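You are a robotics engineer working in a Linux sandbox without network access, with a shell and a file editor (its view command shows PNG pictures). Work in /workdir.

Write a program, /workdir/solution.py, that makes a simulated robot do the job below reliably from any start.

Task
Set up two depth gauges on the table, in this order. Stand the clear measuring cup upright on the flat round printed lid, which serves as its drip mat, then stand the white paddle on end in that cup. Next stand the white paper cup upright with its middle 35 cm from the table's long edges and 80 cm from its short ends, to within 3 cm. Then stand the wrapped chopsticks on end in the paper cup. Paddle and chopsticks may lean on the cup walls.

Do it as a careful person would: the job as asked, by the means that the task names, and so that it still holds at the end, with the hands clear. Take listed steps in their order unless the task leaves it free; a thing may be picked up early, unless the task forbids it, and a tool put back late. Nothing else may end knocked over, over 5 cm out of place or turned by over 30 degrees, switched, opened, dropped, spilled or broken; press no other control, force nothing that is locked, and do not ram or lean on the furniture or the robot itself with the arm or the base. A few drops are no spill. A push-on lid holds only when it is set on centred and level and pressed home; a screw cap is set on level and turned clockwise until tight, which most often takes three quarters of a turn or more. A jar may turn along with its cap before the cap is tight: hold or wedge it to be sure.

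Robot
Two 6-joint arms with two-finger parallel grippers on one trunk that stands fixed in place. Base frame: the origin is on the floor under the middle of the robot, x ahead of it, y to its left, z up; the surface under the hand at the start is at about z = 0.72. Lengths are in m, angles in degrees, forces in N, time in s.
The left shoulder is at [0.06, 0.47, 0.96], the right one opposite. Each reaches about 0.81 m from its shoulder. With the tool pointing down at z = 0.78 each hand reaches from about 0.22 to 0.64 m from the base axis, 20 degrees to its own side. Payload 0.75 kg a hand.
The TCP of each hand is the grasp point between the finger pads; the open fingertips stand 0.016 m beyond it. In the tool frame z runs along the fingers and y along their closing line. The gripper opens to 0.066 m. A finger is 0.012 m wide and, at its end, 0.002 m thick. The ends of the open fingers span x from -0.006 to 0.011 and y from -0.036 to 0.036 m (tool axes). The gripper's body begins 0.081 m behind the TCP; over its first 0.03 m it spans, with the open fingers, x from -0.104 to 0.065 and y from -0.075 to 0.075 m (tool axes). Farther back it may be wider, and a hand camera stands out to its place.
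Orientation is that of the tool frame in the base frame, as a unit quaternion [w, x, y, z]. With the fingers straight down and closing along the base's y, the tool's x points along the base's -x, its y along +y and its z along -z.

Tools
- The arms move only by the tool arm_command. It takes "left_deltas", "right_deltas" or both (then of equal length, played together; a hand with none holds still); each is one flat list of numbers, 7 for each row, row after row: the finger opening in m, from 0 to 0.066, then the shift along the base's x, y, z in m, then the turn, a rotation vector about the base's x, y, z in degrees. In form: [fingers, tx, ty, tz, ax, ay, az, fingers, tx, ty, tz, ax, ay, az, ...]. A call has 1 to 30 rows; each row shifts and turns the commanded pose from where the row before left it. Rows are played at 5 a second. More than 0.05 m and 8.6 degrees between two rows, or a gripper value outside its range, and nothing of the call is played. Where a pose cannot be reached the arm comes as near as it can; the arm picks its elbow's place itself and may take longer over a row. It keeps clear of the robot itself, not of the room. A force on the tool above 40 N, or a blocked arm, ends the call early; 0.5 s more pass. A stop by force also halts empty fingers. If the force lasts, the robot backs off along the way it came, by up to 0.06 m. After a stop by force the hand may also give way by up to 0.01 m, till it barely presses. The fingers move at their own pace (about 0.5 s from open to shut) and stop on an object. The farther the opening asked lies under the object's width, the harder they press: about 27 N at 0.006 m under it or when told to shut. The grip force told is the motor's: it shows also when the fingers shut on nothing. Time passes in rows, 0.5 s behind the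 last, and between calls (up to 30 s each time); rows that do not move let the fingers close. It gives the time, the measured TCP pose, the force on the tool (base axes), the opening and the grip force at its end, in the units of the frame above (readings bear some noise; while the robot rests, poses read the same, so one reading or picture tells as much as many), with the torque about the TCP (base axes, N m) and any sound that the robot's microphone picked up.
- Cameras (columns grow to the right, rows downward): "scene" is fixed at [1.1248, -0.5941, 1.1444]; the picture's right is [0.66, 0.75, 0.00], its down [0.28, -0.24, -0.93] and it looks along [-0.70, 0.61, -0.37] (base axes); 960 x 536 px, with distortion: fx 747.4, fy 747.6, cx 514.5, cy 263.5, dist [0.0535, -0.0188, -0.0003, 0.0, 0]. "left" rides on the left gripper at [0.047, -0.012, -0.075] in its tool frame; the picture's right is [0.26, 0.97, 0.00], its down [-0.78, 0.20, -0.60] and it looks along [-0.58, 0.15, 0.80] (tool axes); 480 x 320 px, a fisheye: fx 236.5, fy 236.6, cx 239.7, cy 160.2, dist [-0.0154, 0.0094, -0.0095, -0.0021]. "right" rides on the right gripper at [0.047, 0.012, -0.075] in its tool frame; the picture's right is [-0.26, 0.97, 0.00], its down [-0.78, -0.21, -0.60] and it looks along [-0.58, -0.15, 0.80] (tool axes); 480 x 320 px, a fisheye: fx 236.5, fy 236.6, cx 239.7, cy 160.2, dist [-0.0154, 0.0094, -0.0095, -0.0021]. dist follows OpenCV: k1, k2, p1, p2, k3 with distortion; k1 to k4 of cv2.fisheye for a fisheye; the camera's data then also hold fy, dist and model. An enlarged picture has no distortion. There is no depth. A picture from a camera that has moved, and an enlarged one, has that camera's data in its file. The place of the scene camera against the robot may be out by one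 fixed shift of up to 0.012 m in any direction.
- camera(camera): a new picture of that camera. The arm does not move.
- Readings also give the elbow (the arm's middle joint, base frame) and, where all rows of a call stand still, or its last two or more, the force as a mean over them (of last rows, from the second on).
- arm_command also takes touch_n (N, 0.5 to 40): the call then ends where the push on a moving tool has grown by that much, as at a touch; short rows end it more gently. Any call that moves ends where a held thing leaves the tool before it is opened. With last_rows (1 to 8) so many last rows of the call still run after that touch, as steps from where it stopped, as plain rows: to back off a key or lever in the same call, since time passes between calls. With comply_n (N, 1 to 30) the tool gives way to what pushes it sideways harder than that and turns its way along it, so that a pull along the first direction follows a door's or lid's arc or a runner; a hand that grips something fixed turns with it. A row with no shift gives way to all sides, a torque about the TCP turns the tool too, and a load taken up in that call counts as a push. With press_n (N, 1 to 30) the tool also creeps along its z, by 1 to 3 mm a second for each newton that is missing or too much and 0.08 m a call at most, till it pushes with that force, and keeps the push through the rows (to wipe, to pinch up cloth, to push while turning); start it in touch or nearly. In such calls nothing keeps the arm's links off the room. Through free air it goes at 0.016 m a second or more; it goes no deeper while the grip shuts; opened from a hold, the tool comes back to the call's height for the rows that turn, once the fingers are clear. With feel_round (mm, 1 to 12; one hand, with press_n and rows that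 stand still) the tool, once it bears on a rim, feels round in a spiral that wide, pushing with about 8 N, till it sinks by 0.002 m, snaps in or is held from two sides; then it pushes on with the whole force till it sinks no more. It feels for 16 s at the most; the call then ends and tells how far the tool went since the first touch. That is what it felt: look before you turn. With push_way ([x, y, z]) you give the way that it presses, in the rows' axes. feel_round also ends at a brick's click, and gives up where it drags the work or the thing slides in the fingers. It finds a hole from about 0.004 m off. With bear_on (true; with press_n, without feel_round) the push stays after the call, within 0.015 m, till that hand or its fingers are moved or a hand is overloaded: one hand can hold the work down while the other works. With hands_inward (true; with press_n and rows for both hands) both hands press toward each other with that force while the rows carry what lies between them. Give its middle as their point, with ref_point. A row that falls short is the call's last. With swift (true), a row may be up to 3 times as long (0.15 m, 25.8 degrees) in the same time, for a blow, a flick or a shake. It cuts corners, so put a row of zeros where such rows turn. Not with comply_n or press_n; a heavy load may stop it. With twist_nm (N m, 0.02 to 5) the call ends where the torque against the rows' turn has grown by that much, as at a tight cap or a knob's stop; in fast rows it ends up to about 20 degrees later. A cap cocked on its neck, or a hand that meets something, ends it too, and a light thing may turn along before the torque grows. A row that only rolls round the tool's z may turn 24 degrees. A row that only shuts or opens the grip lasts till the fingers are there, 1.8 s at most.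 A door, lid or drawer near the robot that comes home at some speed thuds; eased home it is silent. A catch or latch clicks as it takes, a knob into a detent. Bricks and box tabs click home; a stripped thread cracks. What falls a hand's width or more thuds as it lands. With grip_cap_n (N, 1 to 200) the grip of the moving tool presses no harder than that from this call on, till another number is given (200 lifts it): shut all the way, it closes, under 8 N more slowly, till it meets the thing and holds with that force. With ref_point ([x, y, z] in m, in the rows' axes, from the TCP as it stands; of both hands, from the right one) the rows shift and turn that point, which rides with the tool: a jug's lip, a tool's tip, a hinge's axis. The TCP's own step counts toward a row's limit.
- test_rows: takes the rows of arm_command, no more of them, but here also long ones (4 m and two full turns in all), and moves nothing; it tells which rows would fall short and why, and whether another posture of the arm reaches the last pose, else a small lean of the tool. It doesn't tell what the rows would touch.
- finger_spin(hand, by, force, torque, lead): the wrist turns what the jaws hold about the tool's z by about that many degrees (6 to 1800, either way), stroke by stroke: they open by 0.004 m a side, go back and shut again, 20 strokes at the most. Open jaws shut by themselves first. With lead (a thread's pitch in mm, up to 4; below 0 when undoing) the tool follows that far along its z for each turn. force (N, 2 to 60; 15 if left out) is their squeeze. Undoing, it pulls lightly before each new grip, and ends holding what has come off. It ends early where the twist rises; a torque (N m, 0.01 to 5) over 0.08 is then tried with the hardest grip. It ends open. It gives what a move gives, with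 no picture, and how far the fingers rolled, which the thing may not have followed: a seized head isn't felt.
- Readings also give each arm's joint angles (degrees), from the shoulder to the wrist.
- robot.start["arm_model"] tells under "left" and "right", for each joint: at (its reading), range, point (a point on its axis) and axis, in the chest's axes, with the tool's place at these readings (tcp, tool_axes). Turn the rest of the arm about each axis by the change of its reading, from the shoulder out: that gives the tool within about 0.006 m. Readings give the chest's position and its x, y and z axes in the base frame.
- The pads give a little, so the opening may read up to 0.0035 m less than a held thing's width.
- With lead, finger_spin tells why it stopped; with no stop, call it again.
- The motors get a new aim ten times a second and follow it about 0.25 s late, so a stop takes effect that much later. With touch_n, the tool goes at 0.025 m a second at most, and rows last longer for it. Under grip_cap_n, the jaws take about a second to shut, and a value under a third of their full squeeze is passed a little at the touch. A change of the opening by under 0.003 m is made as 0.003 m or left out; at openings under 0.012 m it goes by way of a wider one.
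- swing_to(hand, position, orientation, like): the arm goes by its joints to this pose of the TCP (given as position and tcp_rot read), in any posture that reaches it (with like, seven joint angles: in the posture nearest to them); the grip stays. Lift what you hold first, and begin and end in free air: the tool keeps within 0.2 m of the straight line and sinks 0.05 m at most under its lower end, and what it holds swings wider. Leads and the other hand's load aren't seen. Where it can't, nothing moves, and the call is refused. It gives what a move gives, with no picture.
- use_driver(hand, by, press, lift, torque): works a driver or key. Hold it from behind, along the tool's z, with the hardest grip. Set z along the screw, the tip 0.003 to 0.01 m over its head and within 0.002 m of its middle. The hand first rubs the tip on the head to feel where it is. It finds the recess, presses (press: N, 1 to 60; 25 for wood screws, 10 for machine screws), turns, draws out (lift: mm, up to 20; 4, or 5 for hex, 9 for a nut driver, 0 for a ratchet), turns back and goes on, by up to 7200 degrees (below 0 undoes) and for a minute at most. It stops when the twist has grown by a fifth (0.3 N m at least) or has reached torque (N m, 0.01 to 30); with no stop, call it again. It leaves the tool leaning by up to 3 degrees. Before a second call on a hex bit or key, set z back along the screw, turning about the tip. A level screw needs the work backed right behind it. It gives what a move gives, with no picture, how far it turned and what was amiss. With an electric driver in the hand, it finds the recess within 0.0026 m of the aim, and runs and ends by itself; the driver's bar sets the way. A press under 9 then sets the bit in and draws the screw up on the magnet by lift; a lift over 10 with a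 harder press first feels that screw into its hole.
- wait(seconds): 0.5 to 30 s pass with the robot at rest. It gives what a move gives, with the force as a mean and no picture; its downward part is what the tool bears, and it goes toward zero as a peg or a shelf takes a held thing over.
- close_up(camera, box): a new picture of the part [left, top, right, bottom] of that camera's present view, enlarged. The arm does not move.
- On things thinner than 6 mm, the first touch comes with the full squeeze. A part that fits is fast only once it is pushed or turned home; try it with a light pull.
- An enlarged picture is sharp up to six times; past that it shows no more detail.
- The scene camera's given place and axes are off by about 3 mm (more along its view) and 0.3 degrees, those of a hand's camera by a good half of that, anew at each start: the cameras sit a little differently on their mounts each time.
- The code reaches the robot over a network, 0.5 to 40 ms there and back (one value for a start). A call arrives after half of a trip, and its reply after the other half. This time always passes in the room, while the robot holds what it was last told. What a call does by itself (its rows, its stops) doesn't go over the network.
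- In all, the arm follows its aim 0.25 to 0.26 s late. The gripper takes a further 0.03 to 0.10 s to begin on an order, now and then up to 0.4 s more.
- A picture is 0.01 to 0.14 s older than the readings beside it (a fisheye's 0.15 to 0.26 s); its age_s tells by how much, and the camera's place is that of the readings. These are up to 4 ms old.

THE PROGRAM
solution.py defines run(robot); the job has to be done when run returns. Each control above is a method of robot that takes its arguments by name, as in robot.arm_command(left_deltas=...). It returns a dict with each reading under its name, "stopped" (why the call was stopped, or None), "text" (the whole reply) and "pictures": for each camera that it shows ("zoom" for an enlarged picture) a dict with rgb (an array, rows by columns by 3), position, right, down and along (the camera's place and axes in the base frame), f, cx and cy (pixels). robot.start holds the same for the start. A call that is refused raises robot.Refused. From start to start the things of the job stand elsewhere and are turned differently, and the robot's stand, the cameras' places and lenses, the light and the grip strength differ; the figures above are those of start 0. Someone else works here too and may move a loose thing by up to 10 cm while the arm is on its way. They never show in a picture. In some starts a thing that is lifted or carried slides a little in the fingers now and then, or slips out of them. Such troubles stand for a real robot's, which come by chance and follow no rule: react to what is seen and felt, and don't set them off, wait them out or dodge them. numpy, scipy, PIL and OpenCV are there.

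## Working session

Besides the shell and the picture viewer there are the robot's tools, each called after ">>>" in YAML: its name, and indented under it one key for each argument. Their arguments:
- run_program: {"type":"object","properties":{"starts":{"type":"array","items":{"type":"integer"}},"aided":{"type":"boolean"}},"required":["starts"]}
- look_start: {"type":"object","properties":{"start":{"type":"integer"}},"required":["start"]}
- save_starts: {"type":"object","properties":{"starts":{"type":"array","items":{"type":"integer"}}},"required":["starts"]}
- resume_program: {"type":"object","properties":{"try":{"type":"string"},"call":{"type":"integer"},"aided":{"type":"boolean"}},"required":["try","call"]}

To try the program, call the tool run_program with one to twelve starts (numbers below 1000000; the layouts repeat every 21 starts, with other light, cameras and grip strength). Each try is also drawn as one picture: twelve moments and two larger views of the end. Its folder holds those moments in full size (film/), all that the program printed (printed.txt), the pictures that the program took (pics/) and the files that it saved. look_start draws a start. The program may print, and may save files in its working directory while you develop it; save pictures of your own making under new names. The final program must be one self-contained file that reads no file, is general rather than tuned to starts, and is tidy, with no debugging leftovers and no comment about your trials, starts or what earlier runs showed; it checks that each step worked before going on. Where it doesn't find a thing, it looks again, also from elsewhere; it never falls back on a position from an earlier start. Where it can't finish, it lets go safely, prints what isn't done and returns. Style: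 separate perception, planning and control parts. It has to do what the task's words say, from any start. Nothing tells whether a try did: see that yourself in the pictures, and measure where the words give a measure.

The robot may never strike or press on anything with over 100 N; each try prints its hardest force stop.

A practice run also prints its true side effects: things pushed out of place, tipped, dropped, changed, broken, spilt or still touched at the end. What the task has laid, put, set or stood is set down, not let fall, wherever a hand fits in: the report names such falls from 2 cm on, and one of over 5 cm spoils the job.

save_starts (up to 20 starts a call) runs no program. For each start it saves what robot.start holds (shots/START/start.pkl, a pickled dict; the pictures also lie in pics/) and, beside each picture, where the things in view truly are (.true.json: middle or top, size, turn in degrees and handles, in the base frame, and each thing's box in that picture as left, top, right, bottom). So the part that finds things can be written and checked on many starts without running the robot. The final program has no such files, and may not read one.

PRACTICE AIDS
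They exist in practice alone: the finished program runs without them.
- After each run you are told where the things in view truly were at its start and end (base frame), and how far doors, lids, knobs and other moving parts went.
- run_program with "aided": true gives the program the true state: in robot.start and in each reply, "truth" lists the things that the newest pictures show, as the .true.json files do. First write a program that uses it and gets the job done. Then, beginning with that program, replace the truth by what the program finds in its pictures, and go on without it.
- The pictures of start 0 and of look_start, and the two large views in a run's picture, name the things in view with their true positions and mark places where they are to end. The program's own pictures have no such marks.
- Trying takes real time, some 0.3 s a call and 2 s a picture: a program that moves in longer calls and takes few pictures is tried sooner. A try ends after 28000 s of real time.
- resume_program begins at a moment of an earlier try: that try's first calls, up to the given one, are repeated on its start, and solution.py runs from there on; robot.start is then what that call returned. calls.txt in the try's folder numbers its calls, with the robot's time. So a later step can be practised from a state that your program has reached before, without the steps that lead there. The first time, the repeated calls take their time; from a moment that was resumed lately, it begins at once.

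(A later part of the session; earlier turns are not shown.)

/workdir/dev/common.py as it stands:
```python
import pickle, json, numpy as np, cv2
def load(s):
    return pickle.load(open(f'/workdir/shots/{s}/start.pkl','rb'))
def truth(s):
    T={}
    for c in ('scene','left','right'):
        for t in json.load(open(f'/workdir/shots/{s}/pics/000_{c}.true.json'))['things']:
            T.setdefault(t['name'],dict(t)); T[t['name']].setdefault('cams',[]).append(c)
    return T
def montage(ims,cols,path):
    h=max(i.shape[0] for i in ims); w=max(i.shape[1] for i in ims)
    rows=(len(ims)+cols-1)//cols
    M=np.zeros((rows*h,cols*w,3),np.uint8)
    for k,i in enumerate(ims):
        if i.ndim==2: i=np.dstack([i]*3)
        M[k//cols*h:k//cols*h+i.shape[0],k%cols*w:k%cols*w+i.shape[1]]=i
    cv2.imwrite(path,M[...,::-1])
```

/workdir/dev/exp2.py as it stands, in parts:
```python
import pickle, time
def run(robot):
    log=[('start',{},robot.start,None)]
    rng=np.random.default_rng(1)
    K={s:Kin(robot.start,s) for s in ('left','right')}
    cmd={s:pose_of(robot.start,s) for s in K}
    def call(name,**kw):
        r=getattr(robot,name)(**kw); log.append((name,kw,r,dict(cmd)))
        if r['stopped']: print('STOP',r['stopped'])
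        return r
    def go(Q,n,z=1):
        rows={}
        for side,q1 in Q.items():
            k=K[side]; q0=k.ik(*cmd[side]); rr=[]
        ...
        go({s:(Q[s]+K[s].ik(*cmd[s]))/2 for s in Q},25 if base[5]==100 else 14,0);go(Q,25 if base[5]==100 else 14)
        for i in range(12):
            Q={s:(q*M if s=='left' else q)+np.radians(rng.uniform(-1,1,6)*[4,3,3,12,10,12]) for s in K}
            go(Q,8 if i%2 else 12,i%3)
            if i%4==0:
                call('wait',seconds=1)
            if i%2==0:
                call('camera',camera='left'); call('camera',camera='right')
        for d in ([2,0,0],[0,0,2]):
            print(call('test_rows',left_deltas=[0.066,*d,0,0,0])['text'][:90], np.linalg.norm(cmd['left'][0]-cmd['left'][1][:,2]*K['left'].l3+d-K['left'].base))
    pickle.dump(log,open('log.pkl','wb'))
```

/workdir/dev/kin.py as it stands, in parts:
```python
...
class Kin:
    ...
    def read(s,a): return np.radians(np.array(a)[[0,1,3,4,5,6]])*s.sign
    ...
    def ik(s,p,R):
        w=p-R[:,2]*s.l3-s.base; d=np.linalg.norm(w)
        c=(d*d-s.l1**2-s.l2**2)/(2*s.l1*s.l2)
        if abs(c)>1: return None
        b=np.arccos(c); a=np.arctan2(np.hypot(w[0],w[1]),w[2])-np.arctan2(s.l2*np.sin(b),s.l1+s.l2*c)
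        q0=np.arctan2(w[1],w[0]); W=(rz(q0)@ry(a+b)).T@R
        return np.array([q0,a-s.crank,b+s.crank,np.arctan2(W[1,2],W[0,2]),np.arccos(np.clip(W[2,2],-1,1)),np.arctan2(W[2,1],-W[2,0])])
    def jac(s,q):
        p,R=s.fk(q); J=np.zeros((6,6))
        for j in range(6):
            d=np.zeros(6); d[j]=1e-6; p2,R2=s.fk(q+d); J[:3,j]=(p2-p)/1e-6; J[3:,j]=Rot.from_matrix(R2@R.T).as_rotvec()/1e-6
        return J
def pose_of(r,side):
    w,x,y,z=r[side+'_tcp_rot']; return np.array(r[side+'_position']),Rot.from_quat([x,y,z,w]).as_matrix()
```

>>> run_program:
  starts: [0,6,7]
  aided: true

```text
start 0: the program crashed; ended at 45 s after 30 calls; force stops 0; side effects: none; picture: runs/005_start0/film.png
truly, at the start (base frame, m): measuring cup middle [0.588, -0.372, 0.765], turned 52.0 degrees; moulded cup lid middle [0.499, -0.19, 0.722], turned -179.0 degrees; mixing paddle middle [0.605, 0.312, 0.724], turned -125.0 degrees; beaker top [0.588, -0.372, 0.724], turned 52.0 degrees; paper cup middle [0.27, -0.278, 0.773], turned 115.0 degrees; first drawing table top [0.5, -0.05, 0.72], turned -180.0 degrees; wrapped chopsticks middle [0.293, 0.104, 0.722], turned 164.0 degrees; line cup top [0.27, -0.278, 0.724], turned 115.0 degrees; soup spoon middle [0.487, -0.55, 0.726], turned 180.0 degrees
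truly, at the end (base frame, m): measuring cup middle [0.588, -0.372, 0.765], turned 52.0 degrees; moulded cup lid middle [0.499, -0.19, 0.722], turned -179.0 degrees; mixing paddle middle [0.605, 0.312, 0.724], turned -125.0 degrees; beaker top [0.588, -0.372, 0.724], turned 52.0 degrees; paper cup middle [0.27, -0.278, 0.773], turned 115.0 degrees; first drawing table top [0.5, -0.05, 0.72], turned -180.0 degrees; wrapped chopsticks middle [0.293, 0.104, 0.722], turned 164.0 degrees; line cup top [0.27, -0.278, 0.724], turned 115.0 degrees; soup spoon middle [0.487, -0.55, 0.726], turned 180.0 degrees
Traceback (most recent call last):
  File "solution.py", line 65, in run
    print(call('test_rows',left_deltas=[0.066,*d,0,0,0])['text'][:90], np.linalg.norm(cmd['left'][0]-cmd['left'][1][:,2]*K['left'].l3+d-K['left'].base))
          ~~~~^^^^^^^^^^^^^^^^^^^^^^^^^^^^^^^^^^^^^^^^^^
  File "solution.py", line 41, in call
    r=getattr(robot,name)(**kw); log.append((name,kw,r,dict(cmd)))
Refused: 2 is not a number from -1.5 to 1.5

start 6: the program crashed; ended at 44 s after 30 calls; force stops 0; side effects: none; picture: runs/005_start6/film.png
truly, at the start (base frame, m): measuring cup middle [0.442, -0.348, 0.765], turned -21.0 degrees; moulded cup lid middle [0.536, -0.175, 0.722], turned -115.0 degrees; mixing paddle middle [0.577, 0.274, 0.724], turned -132.0 degrees; beaker top [0.442, -0.348, 0.724], turned -21.0 degrees; paper cup middle [0.259, -0.239, 0.773], turned 89.0 degrees; first drawing table top [0.5, -0.05, 0.72], turned -180.0 degrees; wrapped chopsticks middle [0.319, 0.211, 0.722], turned -61.0 degrees; line cup top [0.259, -0.239, 0.724], turned 89.0 degrees; soup spoon middle [0.464, -0.55, 0.726], turned 180.0 degrees
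truly, at the end (base frame, m): measuring cup middle [0.442, -0.348, 0.765], turned -21.0 degrees; moulded cup lid middle [0.536, -0.175, 0.722], turned -115.0 degrees; mixing paddle middle [0.577, 0.274, 0.724], turned -132.0 degrees; beaker top [0.442, -0.348, 0.724], turned -21.0 degrees; paper cup middle [0.259, -0.239, 0.773], turned 89.0 degrees; first drawing table top [0.5, -0.05, 0.72], turned -180.0 degrees; wrapped chopsticks middle [0.319, 0.211, 0.722], turned -61.0 degrees; line cup top [0.259, -0.239, 0.724], turned 89.0 degrees; soup spoon middle [0.464, -0.55, 0.726], turned 180.0 degrees
Traceback (most recent call last):
  File "solution.py", line 65, in run
    print(call('test_rows',left_deltas=[0.066,*d,0,0,0])['text'][:90], np.linalg.norm(cmd['left'][0]-cmd['left'][1][:,2]*K['left'].l3+d-K['left'].base))
          ~~~~^^^^^^^^^^^^^^^^^^^^^^^^^^^^^^^^^^^^^^^^^^
  File "solution.py", line 41, in call
    r=getattr(robot,name)(**kw); log.append((name,kw,r,dict(cmd)))
Refused: 2 is not a number from -1.5 to 1.5

start 7: the program crashed; ended at 44 s after 30 calls; force stops 0; side effects: none; picture: runs/005_start7/film.png
truly, at the start (base frame, m): measuring cup middle [0.651, -0.198, 0.765], turned 114.0 degrees; moulded cup lid middle [0.473, -0.207, 0.722], turned 97.0 degrees; mixing paddle middle [0.7, 0.246, 0.724], turned 49.0 degrees; beaker top [0.651, -0.198, 0.724], turned 114.0 degrees; paper cup middle [0.327, -0.308, 0.773], turned -175.0 degrees; first drawing table top [0.6, -0.05, 0.72], turned 180.0 degrees; wrapped chopsticks middle [0.448, 0.303, 0.722], turned 39.0 degrees; line cup top [0.327, -0.308, 0.724], turned -175.0 degrees; soup spoon middle [0.544, -0.55, 0.726], turned 180.0 degrees
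truly, at the end (base frame, m): measuring cup middle [0.651, -0.198, 0.765], turned 114.0 degrees; moulded cup lid middle [0.473, -0.207, 0.722], turned 97.0 degrees; mixing paddle middle [0.7, 0.246, 0.724], turned 49.0 degrees; beaker top [0.651, -0.198, 0.724], turned 114.0 degrees; paper cup middle [0.327, -0.308, 0.773], turned -175.0 degrees; first drawing table top [0.6, -0.05, 0.72], turned 180.0 degrees; wrapped chopsticks middle [0.448, 0.303, 0.722], turned 39.0 degrees; line cup top [0.327, -0.308, 0.724], turned -175.0 degrees; soup spoon middle [0.544, -0.55, 0.726], turned 180.0 degrees
Traceback (most recent call last):
  File "solution.py", line 65, in run
    print(call('test_rows',left_deltas=[0.066,*d,0,0,0])['text'][:90], np.linalg.norm(cmd['left'][0]-cmd['left'][1][:,2]*K['left'].l3+d-K['left'].base))
          ~~~~^^^^^^^^^^^^^^^^^^^^^^^^^^^^^^^^^^^^^^^^^^
  File "solution.py", line 41, in call
    r=getattr(robot,name)(**kw); log.append((name,kw,r,dict(cmd)))
Refused: 2 is not a number from -1.5 to 1.5
```

```bash
cd /workdir/dev; sed -i 's/(\[2,0,0\],\[0,0,2\])/([1.2,0,0],[0,0,1.2])/' exp2.py; python3 - <<'EOF'
s=open('exp2.py').read()
s=s.replace("def run(robot):\n    log=[('start',{},robot.start,None)]","def run(robot):\n    log=[('start',{},robot.start,None)]\n    try: run2(robot,log)\n    finally: pickle.dump(log,open('log.pkl','wb'))\ndef run2(robot,log):").replace("    pickle.dump(log,open('log.pkl','wb'))\n","") 
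open('exp2.py','w').write(s)
EOF
head -8 exp2.py; cat kin.py exp2.py > ../solution.py
```

```text
import pickle, time
def run(robot):
    log=[('start',{},robot.start,None)]
    try: run2(robot,log)
    finally: pickle.dump(log,open('log.pkl','wb'))
def run2(robot,log):
    rng=np.random.default_rng(1)
    K={s:Kin(robot.start,s) for s in ('left','right')}
```

>>> run_program:
  starts: [6,7]
  aided: true

```text
start 6: the program ran to its end; ended at 181 s after 124 calls; force stops 0; side effects: none; picture: runs/006_start6/film.png
truly, at the start (base frame, m): measuring cup middle [0.442, -0.348, 0.765], turned -21.0 degrees; moulded cup lid middle [0.536, -0.175, 0.722], turned -115.0 degrees; mixing paddle middle [0.577, 0.274, 0.724], turned -132.0 degrees; beaker top [0.442, -0.348, 0.724], turned -21.0 degrees; paper cup middle [0.259, -0.239, 0.773], turned 89.0 degrees; first drawing table top [0.5, -0.05, 0.72], turned -180.0 degrees; wrapped chopsticks middle [0.319, 0.211, 0.722], turned -61.0 degrees; line cup top [0.259, -0.239, 0.724], turned 89.0 degrees; soup spoon middle [0.464, -0.55, 0.726], turned 180.0 degrees
truly, at the end (base frame, m): measuring cup middle [0.442, -0.348, 0.765], turned -21.0 degrees; moulded cup lid middle [0.536, -0.175, 0.722], turned -115.0 degrees; mixing paddle middle [0.577, 0.274, 0.724], turned -132.0 degrees; beaker top [0.442, -0.348, 0.724], turned -21.0 degrees; paper cup middle [0.259, -0.239, 0.773], turned 89.0 degrees; first drawing table top [0.5, -0.05, 0.72], turned -180.0 degrees; wrapped chopsticks middle [0.319, 0.211, 0.722], turned -61.0 degrees; line cup top [0.259, -0.239, 0.724], turned 89.0 degrees; soup spoon middle [0.464, -0.55, 0.726], turned 180.0 degrees
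left hand would fall short: row 1 (row 1: the arm is stretched; short by 1.005 m and 0.0 d 1.5823773204470952
left hand would fall short: row 1 (row 1: joint 5 at its end (1 is at the shoulder); short 1.4185313701900029
left hand would fall short: row 1 (row 1: the arm is stretched; short by 1.16 m and 0.0 de 1.72286611466972
left hand would fall short: row 1 (row 1: the arm is stretched; short by 1.082 m and 0.0 d 1.433718846274556
left hand would fall short: row 1 (row 1: the arm is stretched; short by 1.074 m and 0.0 d 1.6417642287301264
left hand would fall short: row 1 (row 1: the arm is stretched; short by 0.998 m and 0.0 d 1.4596205091098018
left hand would fall short: row 1 (row 1: the arm is stretched; short by 1.043 m and 0.0 d 1.6134918601558834
left hand would fall short: row 1 (row 1: the arm is stretched; short by 0.958 m and 0.0 d 1.4419380538751936

start 7: the program ran to its end; ended at 183 s after 124 calls; force stops 0; side effects: none; picture: runs/006_start7/film.png
truly, at the start (base frame, m): measuring cup middle [0.651, -0.198, 0.765], turned 114.0 degrees; moulded cup lid middle [0.473, -0.207, 0.722], turned 97.0 degrees; mixing paddle middle [0.7, 0.246, 0.724], turned 49.0 degrees; beaker top [0.651, -0.198, 0.724], turned 114.0 degrees; paper cup middle [0.327, -0.308, 0.773], turned -175.0 degrees; first drawing table top [0.6, -0.05, 0.72], turned 180.0 degrees; wrapped chopsticks middle [0.448, 0.303, 0.722], turned 39.0 degrees; line cup top [0.327, -0.308, 0.724], turned -175.0 degrees; soup spoon middle [0.544, -0.55, 0.726], turned 180.0 degrees
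truly, at the end (base frame, m): measuring cup middle [0.651, -0.198, 0.765], turned 114.0 degrees; moulded cup lid middle [0.473, -0.207, 0.722], turned 97.0 degrees; mixing paddle middle [0.7, 0.246, 0.724], turned 49.0 degrees; beaker top [0.651, -0.198, 0.724], turned 114.0 degrees; paper cup middle [0.327, -0.308, 0.773], turned -175.0 degrees; first drawing table top [0.6, -0.05, 0.72], turned 180.0 degrees; wrapped chopsticks middle [0.448, 0.303, 0.722], turned 39.0 degrees; line cup top [0.327, -0.308, 0.724], turned -175.0 degrees; soup spoon middle [0.544, -0.55, 0.726], turned 180.0 degrees
left hand would fall short: row 1 (row 1: the arm is stretched; short by 1.004 m and 0.0 d 1.5824196890624718
left hand would fall short: row 1 (row 1: joint 5 at its end (1 is at the shoulder); short 1.4185006154179327
left hand would fall short: row 1 (row 1: the arm is stretched; short by 1.16 m and 0.0 de 1.7229199472743497
left hand would fall short: row 1 (row 1: the arm is stretched; short by 1.085 m and 0.0 d 1.4337390710747564
left hand would fall short: row 1 (row 1: the arm is stretched; short by 1.076 m and 0.0 d 1.641812355994799
left hand would fall short: row 1 (row 1: the arm is stretched; short by 0.999 m and 0.0 d 1.4596109269955164
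left hand would fall short: row 1 (row 1: the arm is stretched; short by 1.043 m and 0.0 d 1.6135368084577324
left hand would fall short: row 1 (row 1: the arm is stretched; short by 0.958 m and 0.0 d 1.4419209377588131
```

```bash
cd /workdir/dev; cat > an3.py <<'EOF'
from common import *; from kin import *
import sys
np.set_printoptions(precision=1,suppress=True,linewidth=220,sign=' ',floatmode='fixed')
for run in sys.argv[1:]:
 log=pickle.load(open(f'../runs/{run}/log.pkl','rb'))
 for side in ('left','right'):
  k=Kin(log[0][2],side); print(run,side)
  qc=k.ik(*pose_of(log[0][2],side)); D=[]
  for n,kw,r,cmd in log:
    if n not in('arm_command','wait'): continue
    q=k.ik(*pose_of(r,side)); q1=k.ik(*cmd[side])
    if run==sys.argv[1] and side=='left' and len(D)<30: print(n[:4],np.degrees(q1-qc).round().astype(int),np.degrees(q1-q),(cmd[side][0]-pose_of(r,side)[0])*1000)
    if n=='wait': continue
    D.append((np.degrees(q1-qc),np.degrees(q1-q),k.jac(q)[2])); qc=q1
  dq,lag,g=map(np.array,zip(*D))
  for j in range(6):
    m=abs(dq[:,j])>2
    print(j,'pos %.2f+-%.2f'%(lag[m&(dq[:,j]>0),j].mean(),lag[m&(dq[:,j]>0),j].std()),'neg %.2f+-%.2f'%(lag[m&(dq[:,j]<0),j].mean(),lag[m&(dq[:,j]<0),j].std()),end=' | ')
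  print()
EOF
python3 an3.py 006_start6 006_start7
```

```text
006_start6 left
arm_ [ 15 -10  21   0 -11  17] [-0.0 -1.3  0.1  0.4 -0.1  0.1] [ 0.5  1.2  9.6]
arm_ [ 15 -10  21   0 -11  17] [-0.3 -0.6  0.3  0.9 -0.8 -0.6] [ 2.0  0.2  2.5]
arm_ [ 0  3 -2 11 -4 -2] [-0.4  1.0  0.0  1.4 -0.9 -1.5] [ 3.5  0.1 -6.8]
wait [ 0  0  0  0  0  0] [-0.4  1.0  0.1  1.4 -0.9 -1.5] [ 3.2  0.1 -6.8]
arm_ [ -1  -1   1 -12  -4   0] [-0.5  0.2  0.1  0.7 -0.3 -1.1] [-0.2 -1.5 -1.7]
arm_ [ 5  0  1 -4  1 14] [-0.4 -0.4  0.5  0.9 -0.7 -0.5] [-0.2  0.2  0.5]
arm_ [-7 -1  0 -5 10 -3] [-1.0 -0.8 -0.3  0.7 -0.4 -0.8] [ 0.4 -5.0  6.6]
arm_ [ 1  2  1 17 -9 -1] [-0.4  0.9  0.3  1.4 -0.8 -1.3] [ 1.5  0.8 -7.6]
wait [ 0  0  0  0  0  0] [-0.4  0.9  0.3  1.4 -0.8 -1.3] [ 1.5  0.8 -7.6]
arm_ [  1  -5   0  -2  13 -12] [-0.2 -0.7  0.1  0.6 -0.8 -0.7] [ 2.7 -0.4  3.9]
arm_ [  5   2   0 -17  -3  15] [-0.2  1.1  0.1  0.5 -1.5  0.4] [ 4.2 -1.1 -8.6]
arm_ [ -1  -2   1   3  -6 -14] [-0.5 -0.7  0.5  0.8 -1.0 -0.6] [ 0.4 -1.1  1.9]
arm_ [-6  3 -3 13  6  3] [-0.6  1.4 -0.6  1.1 -0.3 -0.7] [ 3.3 -2.3 -6.5]
wait [ 0  0  0  0  0  0] [-0.6  1.4 -0.6  1.1 -0.3 -0.7] [ 3.3 -2.3 -6.5]
arm_ [  7  -2  -1 -16  -8   8] [-0.4 -0.9 -0.4  0.7 -1.0 -0.4] [ 4.6 -2.1  8.5]
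arm_ [-3  4  3  7  4 -9] [-0.7  1.5 -0.0  0.9 -0.6 -1.0] [  0.3  -1.9 -10.2]
arm_ [  3   0   0   9   3  13] [-0.6  1.0  0.4  1.1 -0.8 -0.9] [ 0.1 -0.6 -8.3]
arm_ [ -3  17 -23  -8 -11  35] [-0.6  0.7 -0.1  1.2 -1.9 -0.6] [ 5.1 -3.6 -4.9]
arm_ [ -3  17 -23  -8 -11  35] [-0.5 -0.0  0.7  1.6 -2.7 -1.1] [ 4.3 -3.0 -0.7]
arm_ [ 0  2 -1  6  1 -8] [-0.4 -0.3  1.4  2.0 -2.8 -2.0] [ 3.3 -0.7 -2.3]
wait [ 0  0  0  0  0  0] [-0.5 -0.3  1.4  2.0 -2.8 -2.1] [ 3.2 -0.9 -2.0]
arm_ [-3 -2  0  2 -3 20] [-0.6 -2.5  1.9  1.7 -3.8 -1.2] [ 4.3 -4.2 21.8]
arm_ [  0   4   3 -12   5 -14] [-0.5  0.0  1.3  1.5 -2.0 -1.3] [-0.0 -0.7 -6.7]
arm_ [  4  -3  -3  13 -12  -2] [-0.5 -2.9  1.0  2.7 -3.0 -2.6] [ 6.3 -2.0 34.0]
arm_ [ -3   2  -1 -11   7   4] [-0.7 -0.9  2.0  1.2 -3.3 -0.9] [ 0.8 -4.0  1.5]
wait [ 0  0  0  0  0  0] [-0.6 -0.9  2.0  1.2 -3.3 -1.0] [ 1.0 -3.7  1.5]
arm_ [ 4  0  3 -4  8 -5] [-0.3 -1.1  1.7  1.1 -2.4 -1.0] [ 1.6 -0.0  3.0]
arm_ [ -7  -3   0   7 -12  17] [-0.5 -3.1  2.2  1.5 -3.9 -0.9] [ 3.8 -3.0 27.0]
arm_ [ 0  0 -3 -1  6  0] [-0.4 -2.9  2.2  1.4 -3.5 -1.0] [ 3.2 -1.6 23.5]
arm_ [  1   1  -1   2  -4 -17] [-0.6 -1.9  2.0  2.5 -3.3 -2.5] [ 2.8 -1.0 13.2]
wait [ 0  0  0  0  0  0] [-0.6 -1.9  2.0  2.4 -3.4 -2.4] [ 2.8 -1.0 13.1]
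arm_ [ 2  2  0 -5 -5 -4] [-0.4 -0.2  1.5  1.7 -2.9 -2.0] [ 2.6 -0.1 -3.8]
arm_ [ 3 -4  0 14 15  6] [-0.2 -3.2  2.1  2.0 -2.8 -1.3] [  3.8   1.7  26.2]
arm_ [  1   3   0 -20  -6  -6] [-0.5 -0.3  1.9  1.4 -2.7 -1.2] [ 0.6 -0.5 -6.7]
arm_ [  2 -13  16 -20   0  50] [-0.5 -3.2  2.6 -0.2 -3.4  0.9] [-0.3 -0.6 20.7]
arm_ [  2 -13  16 -20   0  50] [-0.0 -3.0  3.4 -3.3 -3.0  3.8] [-3.6  2.0 14.0]
0 pos -0.16+-0.26 neg -0.53+-0.27 | 1 pos 0.66+-0.66 neg -2.01+-1.04 | 2 pos 1.20+-1.30 neg 0.40+-1.25 | 3 pos 0.07+-1.77 neg -0.54+-1.88 | 4 pos -1.59+-1.38 neg -1.91+-1.31 | 5 pos 0.77+-1.95 neg -0.15+-1.74 | 
006_start6 right
0 pos 0.14+-0.23 neg -0.16+-0.30 | 1 pos 0.09+-0.37 neg -2.30+-0.53 | 2 pos 0.64+-0.81 neg -0.09+-0.70 | 3 pos 0.33+-0.92 neg -0.11+-0.69 | 4 pos -0.38+-0.66 neg -0.97+-0.73 | 5 pos -0.11+-0.72 neg -0.65+-0.81 | 
006_start7 left
0 pos -0.06+-0.25 neg -0.43+-0.32 | 1 pos 0.46+-0.71 neg -1.98+-1.07 | 2 pos 1.36+-1.23 neg 0.77+-1.23 | 3 pos 0.11+-1.69 neg -0.51+-1.81 | 4 pos -1.53+-1.26 neg -1.84+-1.19 | 5 pos 0.70+-1.93 neg 0.08+-1.55 | 
006_start7 right
0 pos 0.26+-0.34 neg -0.14+-0.34 | 1 pos 0.09+-0.65 neg -2.28+-0.87 | 2 pos 1.27+-1.08 neg 0.47+-1.17 | 3 pos 0.42+-1.33 neg -0.15+-1.17 | 4 pos -0.90+-1.05 neg -1.43+-1.11 | 5 pos -0.13+-1.19 neg -0.77+-1.27 | 
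```

```bash
cd /workdir/dev; cat > an4.py <<'EOF'
from common import *; from kin import *
import sys
np.set_printoptions(precision=1,suppress=True,linewidth=220,sign=' ',floatmode='fixed')
log=pickle.load(open(f'../runs/006_start6/log.pkl','rb'))
for side in ('left','right'):
  k=Kin(log[0][2],side); E=[]
  for n,kw,r,cmd in log:
    if n!='arm_command': continue
    p,R=pose_of(r,side)
    E.append(np.r_[(cmd[side][0]-p)*1000,Rot.from_matrix(cmd[side][1]@R.T).as_rotvec(degrees=True)])
  E=np.array(E)
  for b in range(4): print(side,E[14*b],E[14*b+1],'mean',E[14*b+2:14*b+14].mean(0),'sd',E[14*b+2:14*b+14].std(0))
  print(E[:,3].round(1)); print(E[:,4].round(1))
EOF
python3 an4.py
```

```text
left [ 0.5  1.2  9.6 -0.5 -1.2 -0.2] [ 2.0  0.2  2.5  0.3 -1.4  0.0] mean [ 1.7 -1.2 -2.4  0.6 -0.7 -0.0] sd [ 1.8  1.5  6.2  0.5  0.8  0.3]
left [ 5.1 -3.6 -4.9  0.5 -1.5 -0.2] [ 4.3 -3.0 -0.7  0.1 -2.1  0.7] mean [ 2.8 -1.4 10.9 -0.4 -2.8  1.0] sd [  1.7   1.7  14.3   0.7   1.4   0.4]
left [-0.3 -0.6 20.7 -0.8 -3.7  1.1] [-3.6  2.0 14.0 -1.8 -3.3  1.2] mean [-1.2 -1.1  6.2 -1.4 -2.5  1.1] sd [ 2.5  1.7  7.8  0.3  0.8  0.4]
left [-1.3 -2.3 -0.4  0.9 -1.2  0.5] [-0.2 -1.8  2.4 -0.5 -0.2  0.3] mean [ 1.5 -1.2  1.6 -0.8 -0.3  0.3] sd [ 2.0  2.5  9.1  0.6  1.0  0.2]
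[-0.5  0.3  1.1  0.5  0.5 -0.0  1.2 -0.1  0.4  0.3  1.2 -0.2  1.2  1.2  0.5  0.1  0.2 -1.2  0.7 -1.2 -0.3  0.1 -1.5 -1.3 -0.6 -0.1 -0.4  0.6 -0.8 -1.8 -1.6 -1.4 -1.9 -1.7 -1.3 -1.0 -1.7 -1.5 -0.8 -1.4 -1.0 -1.0  0.9
 -0.5 -0.2 -1.3 -0.8 -0.5 -1.6 -0.5 -2.1  0.0 -0.4  0.1 -0.9 -1.1]
[-1.2 -1.4 -0.6 -0.2 -0.8 -1.6 -0.3 -1.6 -0.5 -1.3 -0.1 -2.3  0.5  0.1 -1.5 -2.1 -1.8 -4.3 -0.9 -4.9 -2.1 -1.6 -4.5 -3.9 -3.0 -1.2 -4.1 -0.9 -3.7 -3.3 -3.3 -2.7 -4.0 -2.7 -3.2 -1.6 -3.2 -2.3 -1.4 -1.7 -1.5 -2.6 -1.2
 -0.2  0.8 -1.3  0.4 -0.3 -2.0 -0.1 -1.9  1.1  0.1  1.1 -0.2 -0.7]
right [ 0.6  0.4 -2.3 -0.1  0.1 -0.1] [-0.6  0.4 -4.9 -0.1  0.7  0.2] mean [ 1.1  0.7  3.1  0.3 -0.5  0.1] sd [ 1.6  1.1  5.6  0.5  0.8  0.2]
right [ 2.8  2.5  1.3 -0.1 -0.7  0.1] [ 2.2  2.1  4.1 -0.1 -1.1 -0.1] mean [ 2.5  1.1 14.4  0.2 -1.8 -0.4] sd [  2.3   1.4  11.6   0.6   1.1   0.3]
right [ 0.0 -1.3 21.6  0.5 -2.9 -0.3] [-2.0 -3.0 16.5  0.9 -3.0 -1.0] mean [-0.7 -0.5 10.3  0.6 -2.1 -0.9] sd [ 1.9  1.3  7.4  0.3  0.9  0.4]
right [ 0.6  0.6 12.7 -0.2 -1.4 -0.1] [ 1.1 -0.3  7.3  1.0 -0.6  0.0] mean [ 1.1  0.1  8.9  1.2 -0.9  0.2] sd [ 1.3  1.6  9.2  0.5  0.9  0.3]
[-0.1 -0.1 -0.4  0.7  1.2  0.4  0.5  0.4 -0.5  0.6 -0.4  0.9  0.6  0.0 -0.1 -0.1  0.5 -0.6  0.1  1.0  0.5 -0.6  0.8 -0.7  0.8  0.5 -0.2 -0.3  0.5  0.9  0.5  0.6  1.2  0.2  1.1  0.8  0.3 -0.0  0.6  0.5  0.9  0.5 -0.2
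  1.0  1.4  1.1  0.9  0.6  2.0  0.4  1.5  1.7  1.1  1.3  1.6  0.7]
[ 0.1  0.7  0.2 -0.9 -1.1 -0.3 -0.3  0.1  0.3 -1.8  0.8 -1.5 -1.5 -0.1 -0.7 -1.1 -1.8 -0.2 -2.2 -2.5 -3.1 -0.6 -3.7 -0.6 -3.1 -1.9 -1.5 -0.4 -2.9 -3.0 -1.7 -2.6 -3.4 -0.5 -3.1 -1.8 -1.5 -0.4 -2.2 -2.9 -2.5 -2.5 -1.4
 -0.6 -1.7 -0.4 -0.0 -0.2 -2.3 -0.1 -0.8 -1.5  0.1 -2.0 -2.2  0.3]
```

```bash
cd /workdir; mkdir -p parts
cat > parts/a_head.py <<'EOF'
"""Set up two depth gauges: a paddle in a measuring cup on a lid, and chopsticks
in a paper cup in the middle of the table.

Perception fits the things' outlines to the edges in pictures. Every fit feeds one
Kalman filter, which holds the things' poses and the errors of arms and cameras.
Planning chooses grasps and clear paths. Control plays them on the soft arms.
The job does the steps in their order and checks each one by sight.

Poses are 4 x 4 matrices, lengths are in metres and angles in radians.
"""
import itertools

import cv2
import numpy as np
from scipy.spatial.transform import Rotation

SIDES = ("left", "right")
X, Y, Z = 0, 1, 2
DEG = np.pi / 180
TABLE_Z = 0.72


class Setback(Exception):
    """An action did not work out; the step has to look again and start over."""


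# ======================================================================================
# Geometry
# ======================================================================================

def shift(x=0.0, y=0.0, z=0.0):
    """Translation(s); the arguments broadcast."""
    offset = np.stack(np.broadcast_arrays(x, y, z), -1)
    pose = np.tile(np.eye(4), offset.shape[:-1] + (1, 1))
    pose[..., :3, 3] = offset
    return pose


def turn(axis, angle):
    """Rotation(s) about a coordinate axis."""
    pose = np.tile(np.eye(4), np.shape(angle) + (1, 1))
    i, j = (axis + 1) % 3, (axis + 2) % 3
    pose[..., i, i] = pose[..., j, j] = np.cos(angle)
    pose[..., j, i] = np.sin(angle)
    pose[..., i, j] = -np.sin(angle)
    return pose


def nudge(step):
    """Pose(s) from six numbers each: a shift and a rotation vector."""
    step = np.asarray(step, float)
    pose = shift(step[..., 0], step[..., 1], step[..., 2])
    pose[..., :3, :3] = Rotation.from_rotvec(step[..., 3:]).as_matrix()
    return pose


def step_between(start, end):
    """The six numbers with start @ nudge(step) == end."""
    change = np.linalg.inv(start) @ end
    return np.r_[change[:3, 3], Rotation.from_matrix(change[:3, :3]).as_rotvec()]


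def moved(pose, points):
    """Points (n x 3) carried by pose(s)."""
    return points @ np.swapaxes(pose[..., :3, :3], -1, -2) + pose[..., None, :3, 3]


def length(vectors):
    return np.linalg.norm(vectors, axis=-1)


def unit(vectors):
    return vectors / (length(vectors)[..., None] + 1e-12)


def heading(vector):
    return np.arctan2(vector[..., 1], vector[..., 0])


def ring(radius, z, count):
    """Points on a level circle, and its tangents there."""
    angle = np.linspace(0, 2 * np.pi, count, endpoint=False)
    cos, sin = np.cos(angle), np.sin(angle)
    return np.c_[radius * cos, radius * sin, np.full(count, z)], np.c_[-sin, cos, 0 * cos]


EOF
cat > parts/b_things.py <<'EOF'
# ======================================================================================
# The things. outline(eye) gives points and tangents of the edges seen from a place.
# ======================================================================================

class Cup:
    """An open cone; its origin is the middle of its foot."""
    is_round = True

    def __init__(self, name, foot, top, height, tint):
        self.name, self.foot, self.top, self.height, self.tint = name, foot, top, height, tint
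        self.slope = np.arctan2(top - foot, height)
        self.hull = np.vstack([ring(foot, 0, 12)[0], ring(top, height, 12)[0]])
        band = ring(foot, 0.004, 24)[0]
        self.tinted = band[band[:, X] > foot / 2]

    def radius_at(self, z):
        return self.foot + (self.top - self.foot) * z / self.height

    def outline(self, eye):
        toward = unit(eye * [1, 1, 0])
        grazing = self.radius_at(eye[Z]) / (length(eye[:2]) + 1e-9)
        rim, foot = ring(self.top, self.height, 56), ring(self.foot, 0, 40)
        near = foot[0] @ toward > grazing * self.foot
        points, tangents = [rim[0], foot[0][near]], [rim[1], foot[1][near]]
        if abs(grazing) < 1:
            z = np.linspace(0.05, 0.95, 18) * self.height
            for angle in heading(eye) + np.arccos(grazing) * np.array([-1, 1]):
                line = np.c_[np.outer(self.radius_at(z), [np.cos(angle), np.sin(angle)]), z]
                points.append(line)
                tangents.append(np.tile(unit(line[1] - line[0]), (len(z), 1)))
        return np.vstack(points), np.vstack(tangents)


class Lid:
    """A flat disc with a printed ring; its origin is the middle of its underside."""
    name, is_round, tint = "lid", True, "green"
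    radius, height = 0.05, 0.0065
    hull = ring(radius, height, 12)[0]
    tinted = ring(0.0393, height, 24)[0]

    def outline(self, eye):
        foot = ring(self.radius, 0, 40)
        near = foot[0] @ eye > self.radius ** 2
        edges = [ring(radius, self.height, 40) for radius in (0.038, 0.0405, 0.0483)]
        edges.append((foot[0][near], foot[1][near]))
        return tuple(np.vstack(part) for part in zip(*edges))


class Slab:
    """A flat thing, mirror-symmetric about its x axis; z runs from 0 to its height."""
    is_round = False

    def __init__(self, name, profile, height, spacing, tint=None, tinted=(0, 0)):
        self.name, self.height, self.tint = name, height, tint
        self.half_length, self.half_width = np.max(profile, axis=0)
        self.tinted = np.linspace([tinted[0], 0, height], [tinted[1], 0, height], 12)
        side = np.c_[profile, np.zeros(len(profile))]
        self.hull = np.vstack([side * [1, -1, 1], side[::-1]])
        points, tangents = [], []
        for start, end in zip(self.hull, np.roll(self.hull, -1, axis=0)):
            count = round(length(end - start) / spacing)
            points += [start + (end - start) * (i + 0.5) / count for i in range(count)]
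            tangents += [unit(end - start)] * count
        self.border, self.tangents = np.array(points), np.array(tangents)

    def outline(self, eye):
        facing = np.sum(np.cross(self.tangents, [0, 0, 1]) * (eye - self.border), axis=1) > 0
        upper, lower = facing | (eye[Z] > self.height), facing | (eye[Z] < 0)
        lower &= self.height > 0
        return (np.vstack([self.border[upper] + [0, 0, self.height], self.border[lower]]),
                np.vstack([self.tangents[upper], self.tangents[lower]]))


TABLE = Slab("table", [(-0.8, 0.35), (0.8, 0.35)], height=0, spacing=0.015)
LID = Lid()
MEASURING_CUP = Cup("measuring cup", foot=0.032, top=0.039, height=0.09, tint=None)
PAPER_CUP = Cup("paper cup", foot=0.033, top=0.045, height=0.105, tint="green")
PADDLE = Slab("paddle", [(-0.11, 0.009), (0.03, 0.009), (0.03, 0.0115), (0.05, 0.027),
                         (0.092, 0.027), (0.101, 0.024), (0.107, 0.018), (0.11, 0.009)],
              height=0.008, spacing=0.004, tint="cream", tinted=(-0.1, 0.1))
CHOPSTICKS = Slab("chopsticks", [(-0.105, 0.006), (-0.025, 0.006), (-0.025, 0.0072),
                                 (0.105, 0.0072)],
                  height=0.005, spacing=0.004, tint="wood", tinted=(-0.1, -0.03))
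THINGS = (LID, PAPER_CUP, MEASURING_CUP, PADDLE, CHOPSTICKS)


EOF
cat > parts/c_kin.py <<'EOF'
# ======================================================================================
# The arms' geometry
# ======================================================================================

class Linkage:
    """Kinematics of one arm: waist, shoulder, elbow and a roll-pitch-roll wrist."""
    USED = [0, 1, 3, 4, 5, 6]

    def __init__(self, start, side):
        model = start["arm_model"][side]
        shoulder, elbow, wrist = np.array(model["point"])[[1, 3, 5]]
        self.base = shoulder + start["chest position"]
        self.upper, self.fore = length(elbow - shoulder), length(wrist - elbow)
        self.tool = length(model["tcp"] - wrist)
        mirror = np.sign(model["axis"][0][Z])
        self.signs = np.array([mirror, 1, 1, mirror, 1, mirror])
        self.limits = np.array(model["range"])[self.USED].T * DEG
        waist, lift = self.joints(model["at"])[:2]
        outward = (elbow - shoulder) @ [np.cos(waist), np.sin(waist), 0]
        self.crank = np.arctan2(outward, elbow[Z] - shoulder[Z]) - lift

    def joints(self, reading):
        return np.array(reading)[self.USED] * self.signs * DEG

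    def frames(self, joints):
        """Frames at the shoulder, elbow, wrist and TCP; each z runs along the arm."""
        q = np.moveaxis(np.asarray(joints), -1, 0)
        shoulder = shift(*self.base) @ turn(Z, q[0]) @ turn(Y, q[1] + self.crank)
        elbow = shoulder @ shift(z=self.upper) @ turn(Y, q[2] - self.crank)
        wrist = elbow @ shift(z=self.fore) @ turn(Z, q[3]) @ turn(Y, q[4])
        return shoulder, elbow, wrist, wrist @ turn(Z, q[5]) @ shift(z=self.tool)

    def tcp(self, joints):
        return self.frames(joints)[-1]

    def solve(self, pose):
        """Joints for TCP pose(s), elbow up and wrist bent down; NaN out of reach."""
        wrist = pose[..., :3, 3] - pose[..., :3, Z] * self.tool - self.base
        cos = (length(wrist) ** 2 - self.upper ** 2 - self.fore ** 2) / (2 * self.upper * self.fore)
        bend = np.arccos(np.where(np.abs(cos) < 1, cos, np.nan))
        lift = (np.arctan2(length(wrist[..., :2]), wrist[..., Z])
                - np.arctan2(self.fore * np.sin(bend), self.upper + self.fore * cos))
        rest = turn(Y, -lift - bend) @ turn(Z, -heading(wrist)) @ pose
        return np.stack([heading(wrist), lift - self.crank, bend + self.crank,
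                         heading(rest[..., :3, Z]), np.arccos(np.clip(rest[..., Z, Z], -1, 1)),
                         np.arctan2(rest[..., Z, Y], -rest[..., Z, X])], -1)

    def levers(self, joints):
        """The lever that weight at the hand has on each joint."""
        shoulder, elbow, wrist, tcp = self.frames(joints)
        load = moved(tcp, np.array([[-0.02, 0, -0.09]]))[..., 0, :]
        axes = [(shoulder, Y), (elbow, Y), (elbow, Z), (wrist, Y), (wrist, Z)]
        levers = [np.cross(frame[..., :3, axis], load - frame[..., :3, 3])[..., Z]
                  for frame, axis in axes]
        return np.stack([0 * levers[0]] + levers, -1)


EOF
cat > parts/d_picture.py <<'EOF'
# ======================================================================================
# Perception: pictures and outline fitting
# ======================================================================================

class Picture:
    """One picture with its lens, its edges sorted by direction, and colour masks."""
    BINS = 12

    def __init__(self, camera, data):
        self.camera = camera
        self.pose = shift(*data["position"])
        axes = np.array([data["right"], data["down"], data["along"]]).T
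        self.pose[:3, :3] = Rotation.from_matrix(axes).as_matrix()
        self.focal = np.array([data["f"], data.get("fy", data["f"])], float)
        self.centre = np.array([data["cx"], data["cy"]], float)
        self.lens, self.distortion = data.get("model"), data.get("dist")
        rgb = np.asarray(data["rgb"], np.float32)
        if camera == "scene" and self.lens is None:
            rgb = cv2.resize(rgb, None, fx=0.5, fy=0.5, interpolation=cv2.INTER_AREA)
            self.focal, self.centre = self.focal / 2, (self.centre - 0.5) / 2
        self.rgb, self.size = rgb, np.array(rgb.shape[1::-1])
        grey = cv2.GaussianBlur(rgb, (0, 0), 1).max(axis=2)
        self.dark = grey < 0.4 * np.percentile(grey, 90)
        self.by_dark = cv2.dilate(self.dark.astype(np.uint8), np.ones((7, 7))) > 0
        self._index_edges()

    def _index_edges(self):
        """Find faint edges too, and note for each pixel and direction the nearest one."""
        mix = np.float32([[1, 1, 1], [1, 0, -1], [-0.5, 1, -0.5]]) / np.float32([[3], [1], [1]])
        smooth = cv2.GaussianBlur(self.rgb @ mix.T, (0, 0), 1.0)
        smooth[..., 1:] = cv2.GaussianBlur(smooth[..., 1:], (0, 0), 0.8)
        dx, dy = (cv2.Sobel(smooth, cv2.CV_32F, *order) / 8 for order in ((1, 0), (0, 1)))
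        grain = np.maximum(np.percentile(np.hypot(dx, dy)[~self.dark], 30, axis=0), [0.22, 0.12, 0.12])
        dx, dy = dx / np.float32(grain), dy / np.float32(grain)
        xx, yy, xy = (dx * dx).sum(2), (dy * dy).sum(2), (dx * dy).sum(2)
        self.contrast = np.sqrt((xx + yy + np.hypot(xx - yy, 2 * xy)) / 2)
        normal = np.arctan2(cv2.blur(2 * xy, (3, 3)), cv2.blur(xx - yy, (3, 3))) / 2
        dx, dy = (np.int16(20 * self.contrast * part(normal)) for part in (np.cos, np.sin))
        self.edges = cv2.Canny(dx, dy, 20 * 3.8, 20 * 6.0, L2gradient=True) > 0
        self.gap, self.nearest = [], []
        for angle in np.arange(self.BINS) * np.pi / self.BINS:
            alike = self.edges & (np.abs(np.cos(normal - np.float32(angle))) > np.cos(20 * DEG))
            alike[0, 0] = True
            gap, label = cv2.distanceTransformWithLabels(
                np.uint8(~alike), cv2.DIST_L2, 5, labelType=cv2.DIST_LABEL_PIXEL)
            self.gap.append(gap)
            self.nearest.append(np.int16(np.argwhere(alike)[:, ::-1])[label - 1])
        self.gap, self.nearest = np.array(self.gap), np.array(self.nearest)

    def project(self, points):
        """Pixels of points given in the camera's frame."""
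        k = self.distortion
        x, y, z = np.moveaxis(points, -1, 0)
        if self.lens == "fisheye":
            off_axis = np.hypot(x, y) + 1e-9
            angle = np.minimum(np.arctan2(off_axis, z), 1.4)
            scale = angle * np.polyval([*k[3::-1], 1], angle ** 2) / off_axis
        else:
            scale = 1 / np.maximum(z, 1e-3)
            if self.lens is not None:
                squared = np.minimum((x * x + y * y) * scale ** 2, 2)
                scale = scale * np.polyval([k[4], k[1], k[0], 1], squared)
        return np.stack([x * scale, y * scale], -1) * self.focal + self.centre

    def cells(self, pixels):
        """Array indices of pixels, and which of them lie in the picture."""
        kept = np.clip(pixels, 2, self.size - 3)
        column, row = np.moveaxis((kept + 0.5).astype(int), -1, 0)
        return (row, column), (kept == pixels).all(-1)

    def trace(self, pose, outline):
        """An outline at pose(s): its pixels, normals, edge-index keys and visibility."""
        points, tangents = outline
        pixels = self.project(moved(pose, points))
        along = self.project(moved(pose, points + 1e-4 * tangents)) - pixels
        normals = unit(along[..., ::-1] * [1, -1])
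        bins = np.round(heading(normals) * self.BINS / np.pi).astype(int) % self.BINS
        cells, inside = self.cells(pixels)
        return pixels, normals, (bins, *cells), inside & ~self.by_dark[cells]


EOF
cat > dev/lib.py <<'EOF'
import glob,os
for _f in sorted(glob.glob('/workdir/parts/*.py')): exec(compile(open(_f).read(),_f,'exec'),globals())
from common import *
np.set_printoptions(precision=1,suppress=True,linewidth=220,sign=' ',floatmode='fixed')
NAMES={'measuring cup':MEASURING_CUP,'paper cup':PAPER_CUP,'moulded cup lid':LID,'mixing paddle':PADDLE,'wrapped chopsticks':CHOPSTICKS,'first drawing table':TABLE}
def true_poses(T):
    if isinstance(T,list): T={t['name']:t for t in T}
    out={}
    for n,t in T.items():
        if n in NAMES:
            c=t.get('centre',t.get('top')); th=NAMES[n]
            out[th]=shift(c[0],c[1],t['foot_top_z'][0] if 'foot_top_z' in t else .72)@turn(Z,(t['yaw']+(90 if th is TABLE else 0))*DEG)
    return out
def draw(pic,items,scale=1,edges=True):
    im=np.uint8(pic.rgb).copy()
    if edges: im[pic.edges]=(0,0,255)
    im=cv2.resize(im,None,fx=scale,fy=scale,interpolation=cv2.INTER_NEAREST if edges else cv2.INTER_LINEAR)
    for th,rel,col in items:
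        px=pic.project(moved(rel,th.outline(np.linalg.inv(rel)[:3,3])[0]))
        for p in px:
            if np.abs(p).max()<5000: cv2.circle(im,tuple(int(round(v)) for v in (p+.5)*scale-.5),1,col,-1)
    return im
EOF
cd dev; python3 -c "
from lib import *
import time
ims=[]
for s in (7,15):
    t=time.time(); p=Picture('scene',load(s)['pictures']['scene']); print(time.time()-t); ims.append(draw(p,[]))
log=pickle.load(open('../runs/003_start0/log.pkl','rb'))
Z_=[draw(Picture('scene',r['pictures']['zoom']),[]) for n,k,r in log if n=='close_up'][:4]
ims.append(np.vstack([np.hstack(Z_[:2]),np.hstack(Z_[2:])]))
H=[draw(Picture(k['camera'],r['pictures'][k['camera']]),[]) for n,k,r in log if n=='camera' and k['camera']!='scene'][:2]+[draw(Picture(c,load(7)['pictures'][c]),[]) for c in SIDES]
ims.append(np.vstack([np.hstack(H[:2]),np.hstack(H[2:])]))
montage(ims,2,'a.png')
"
```

```text
0.6907598972320557
0.6978926658630371
```

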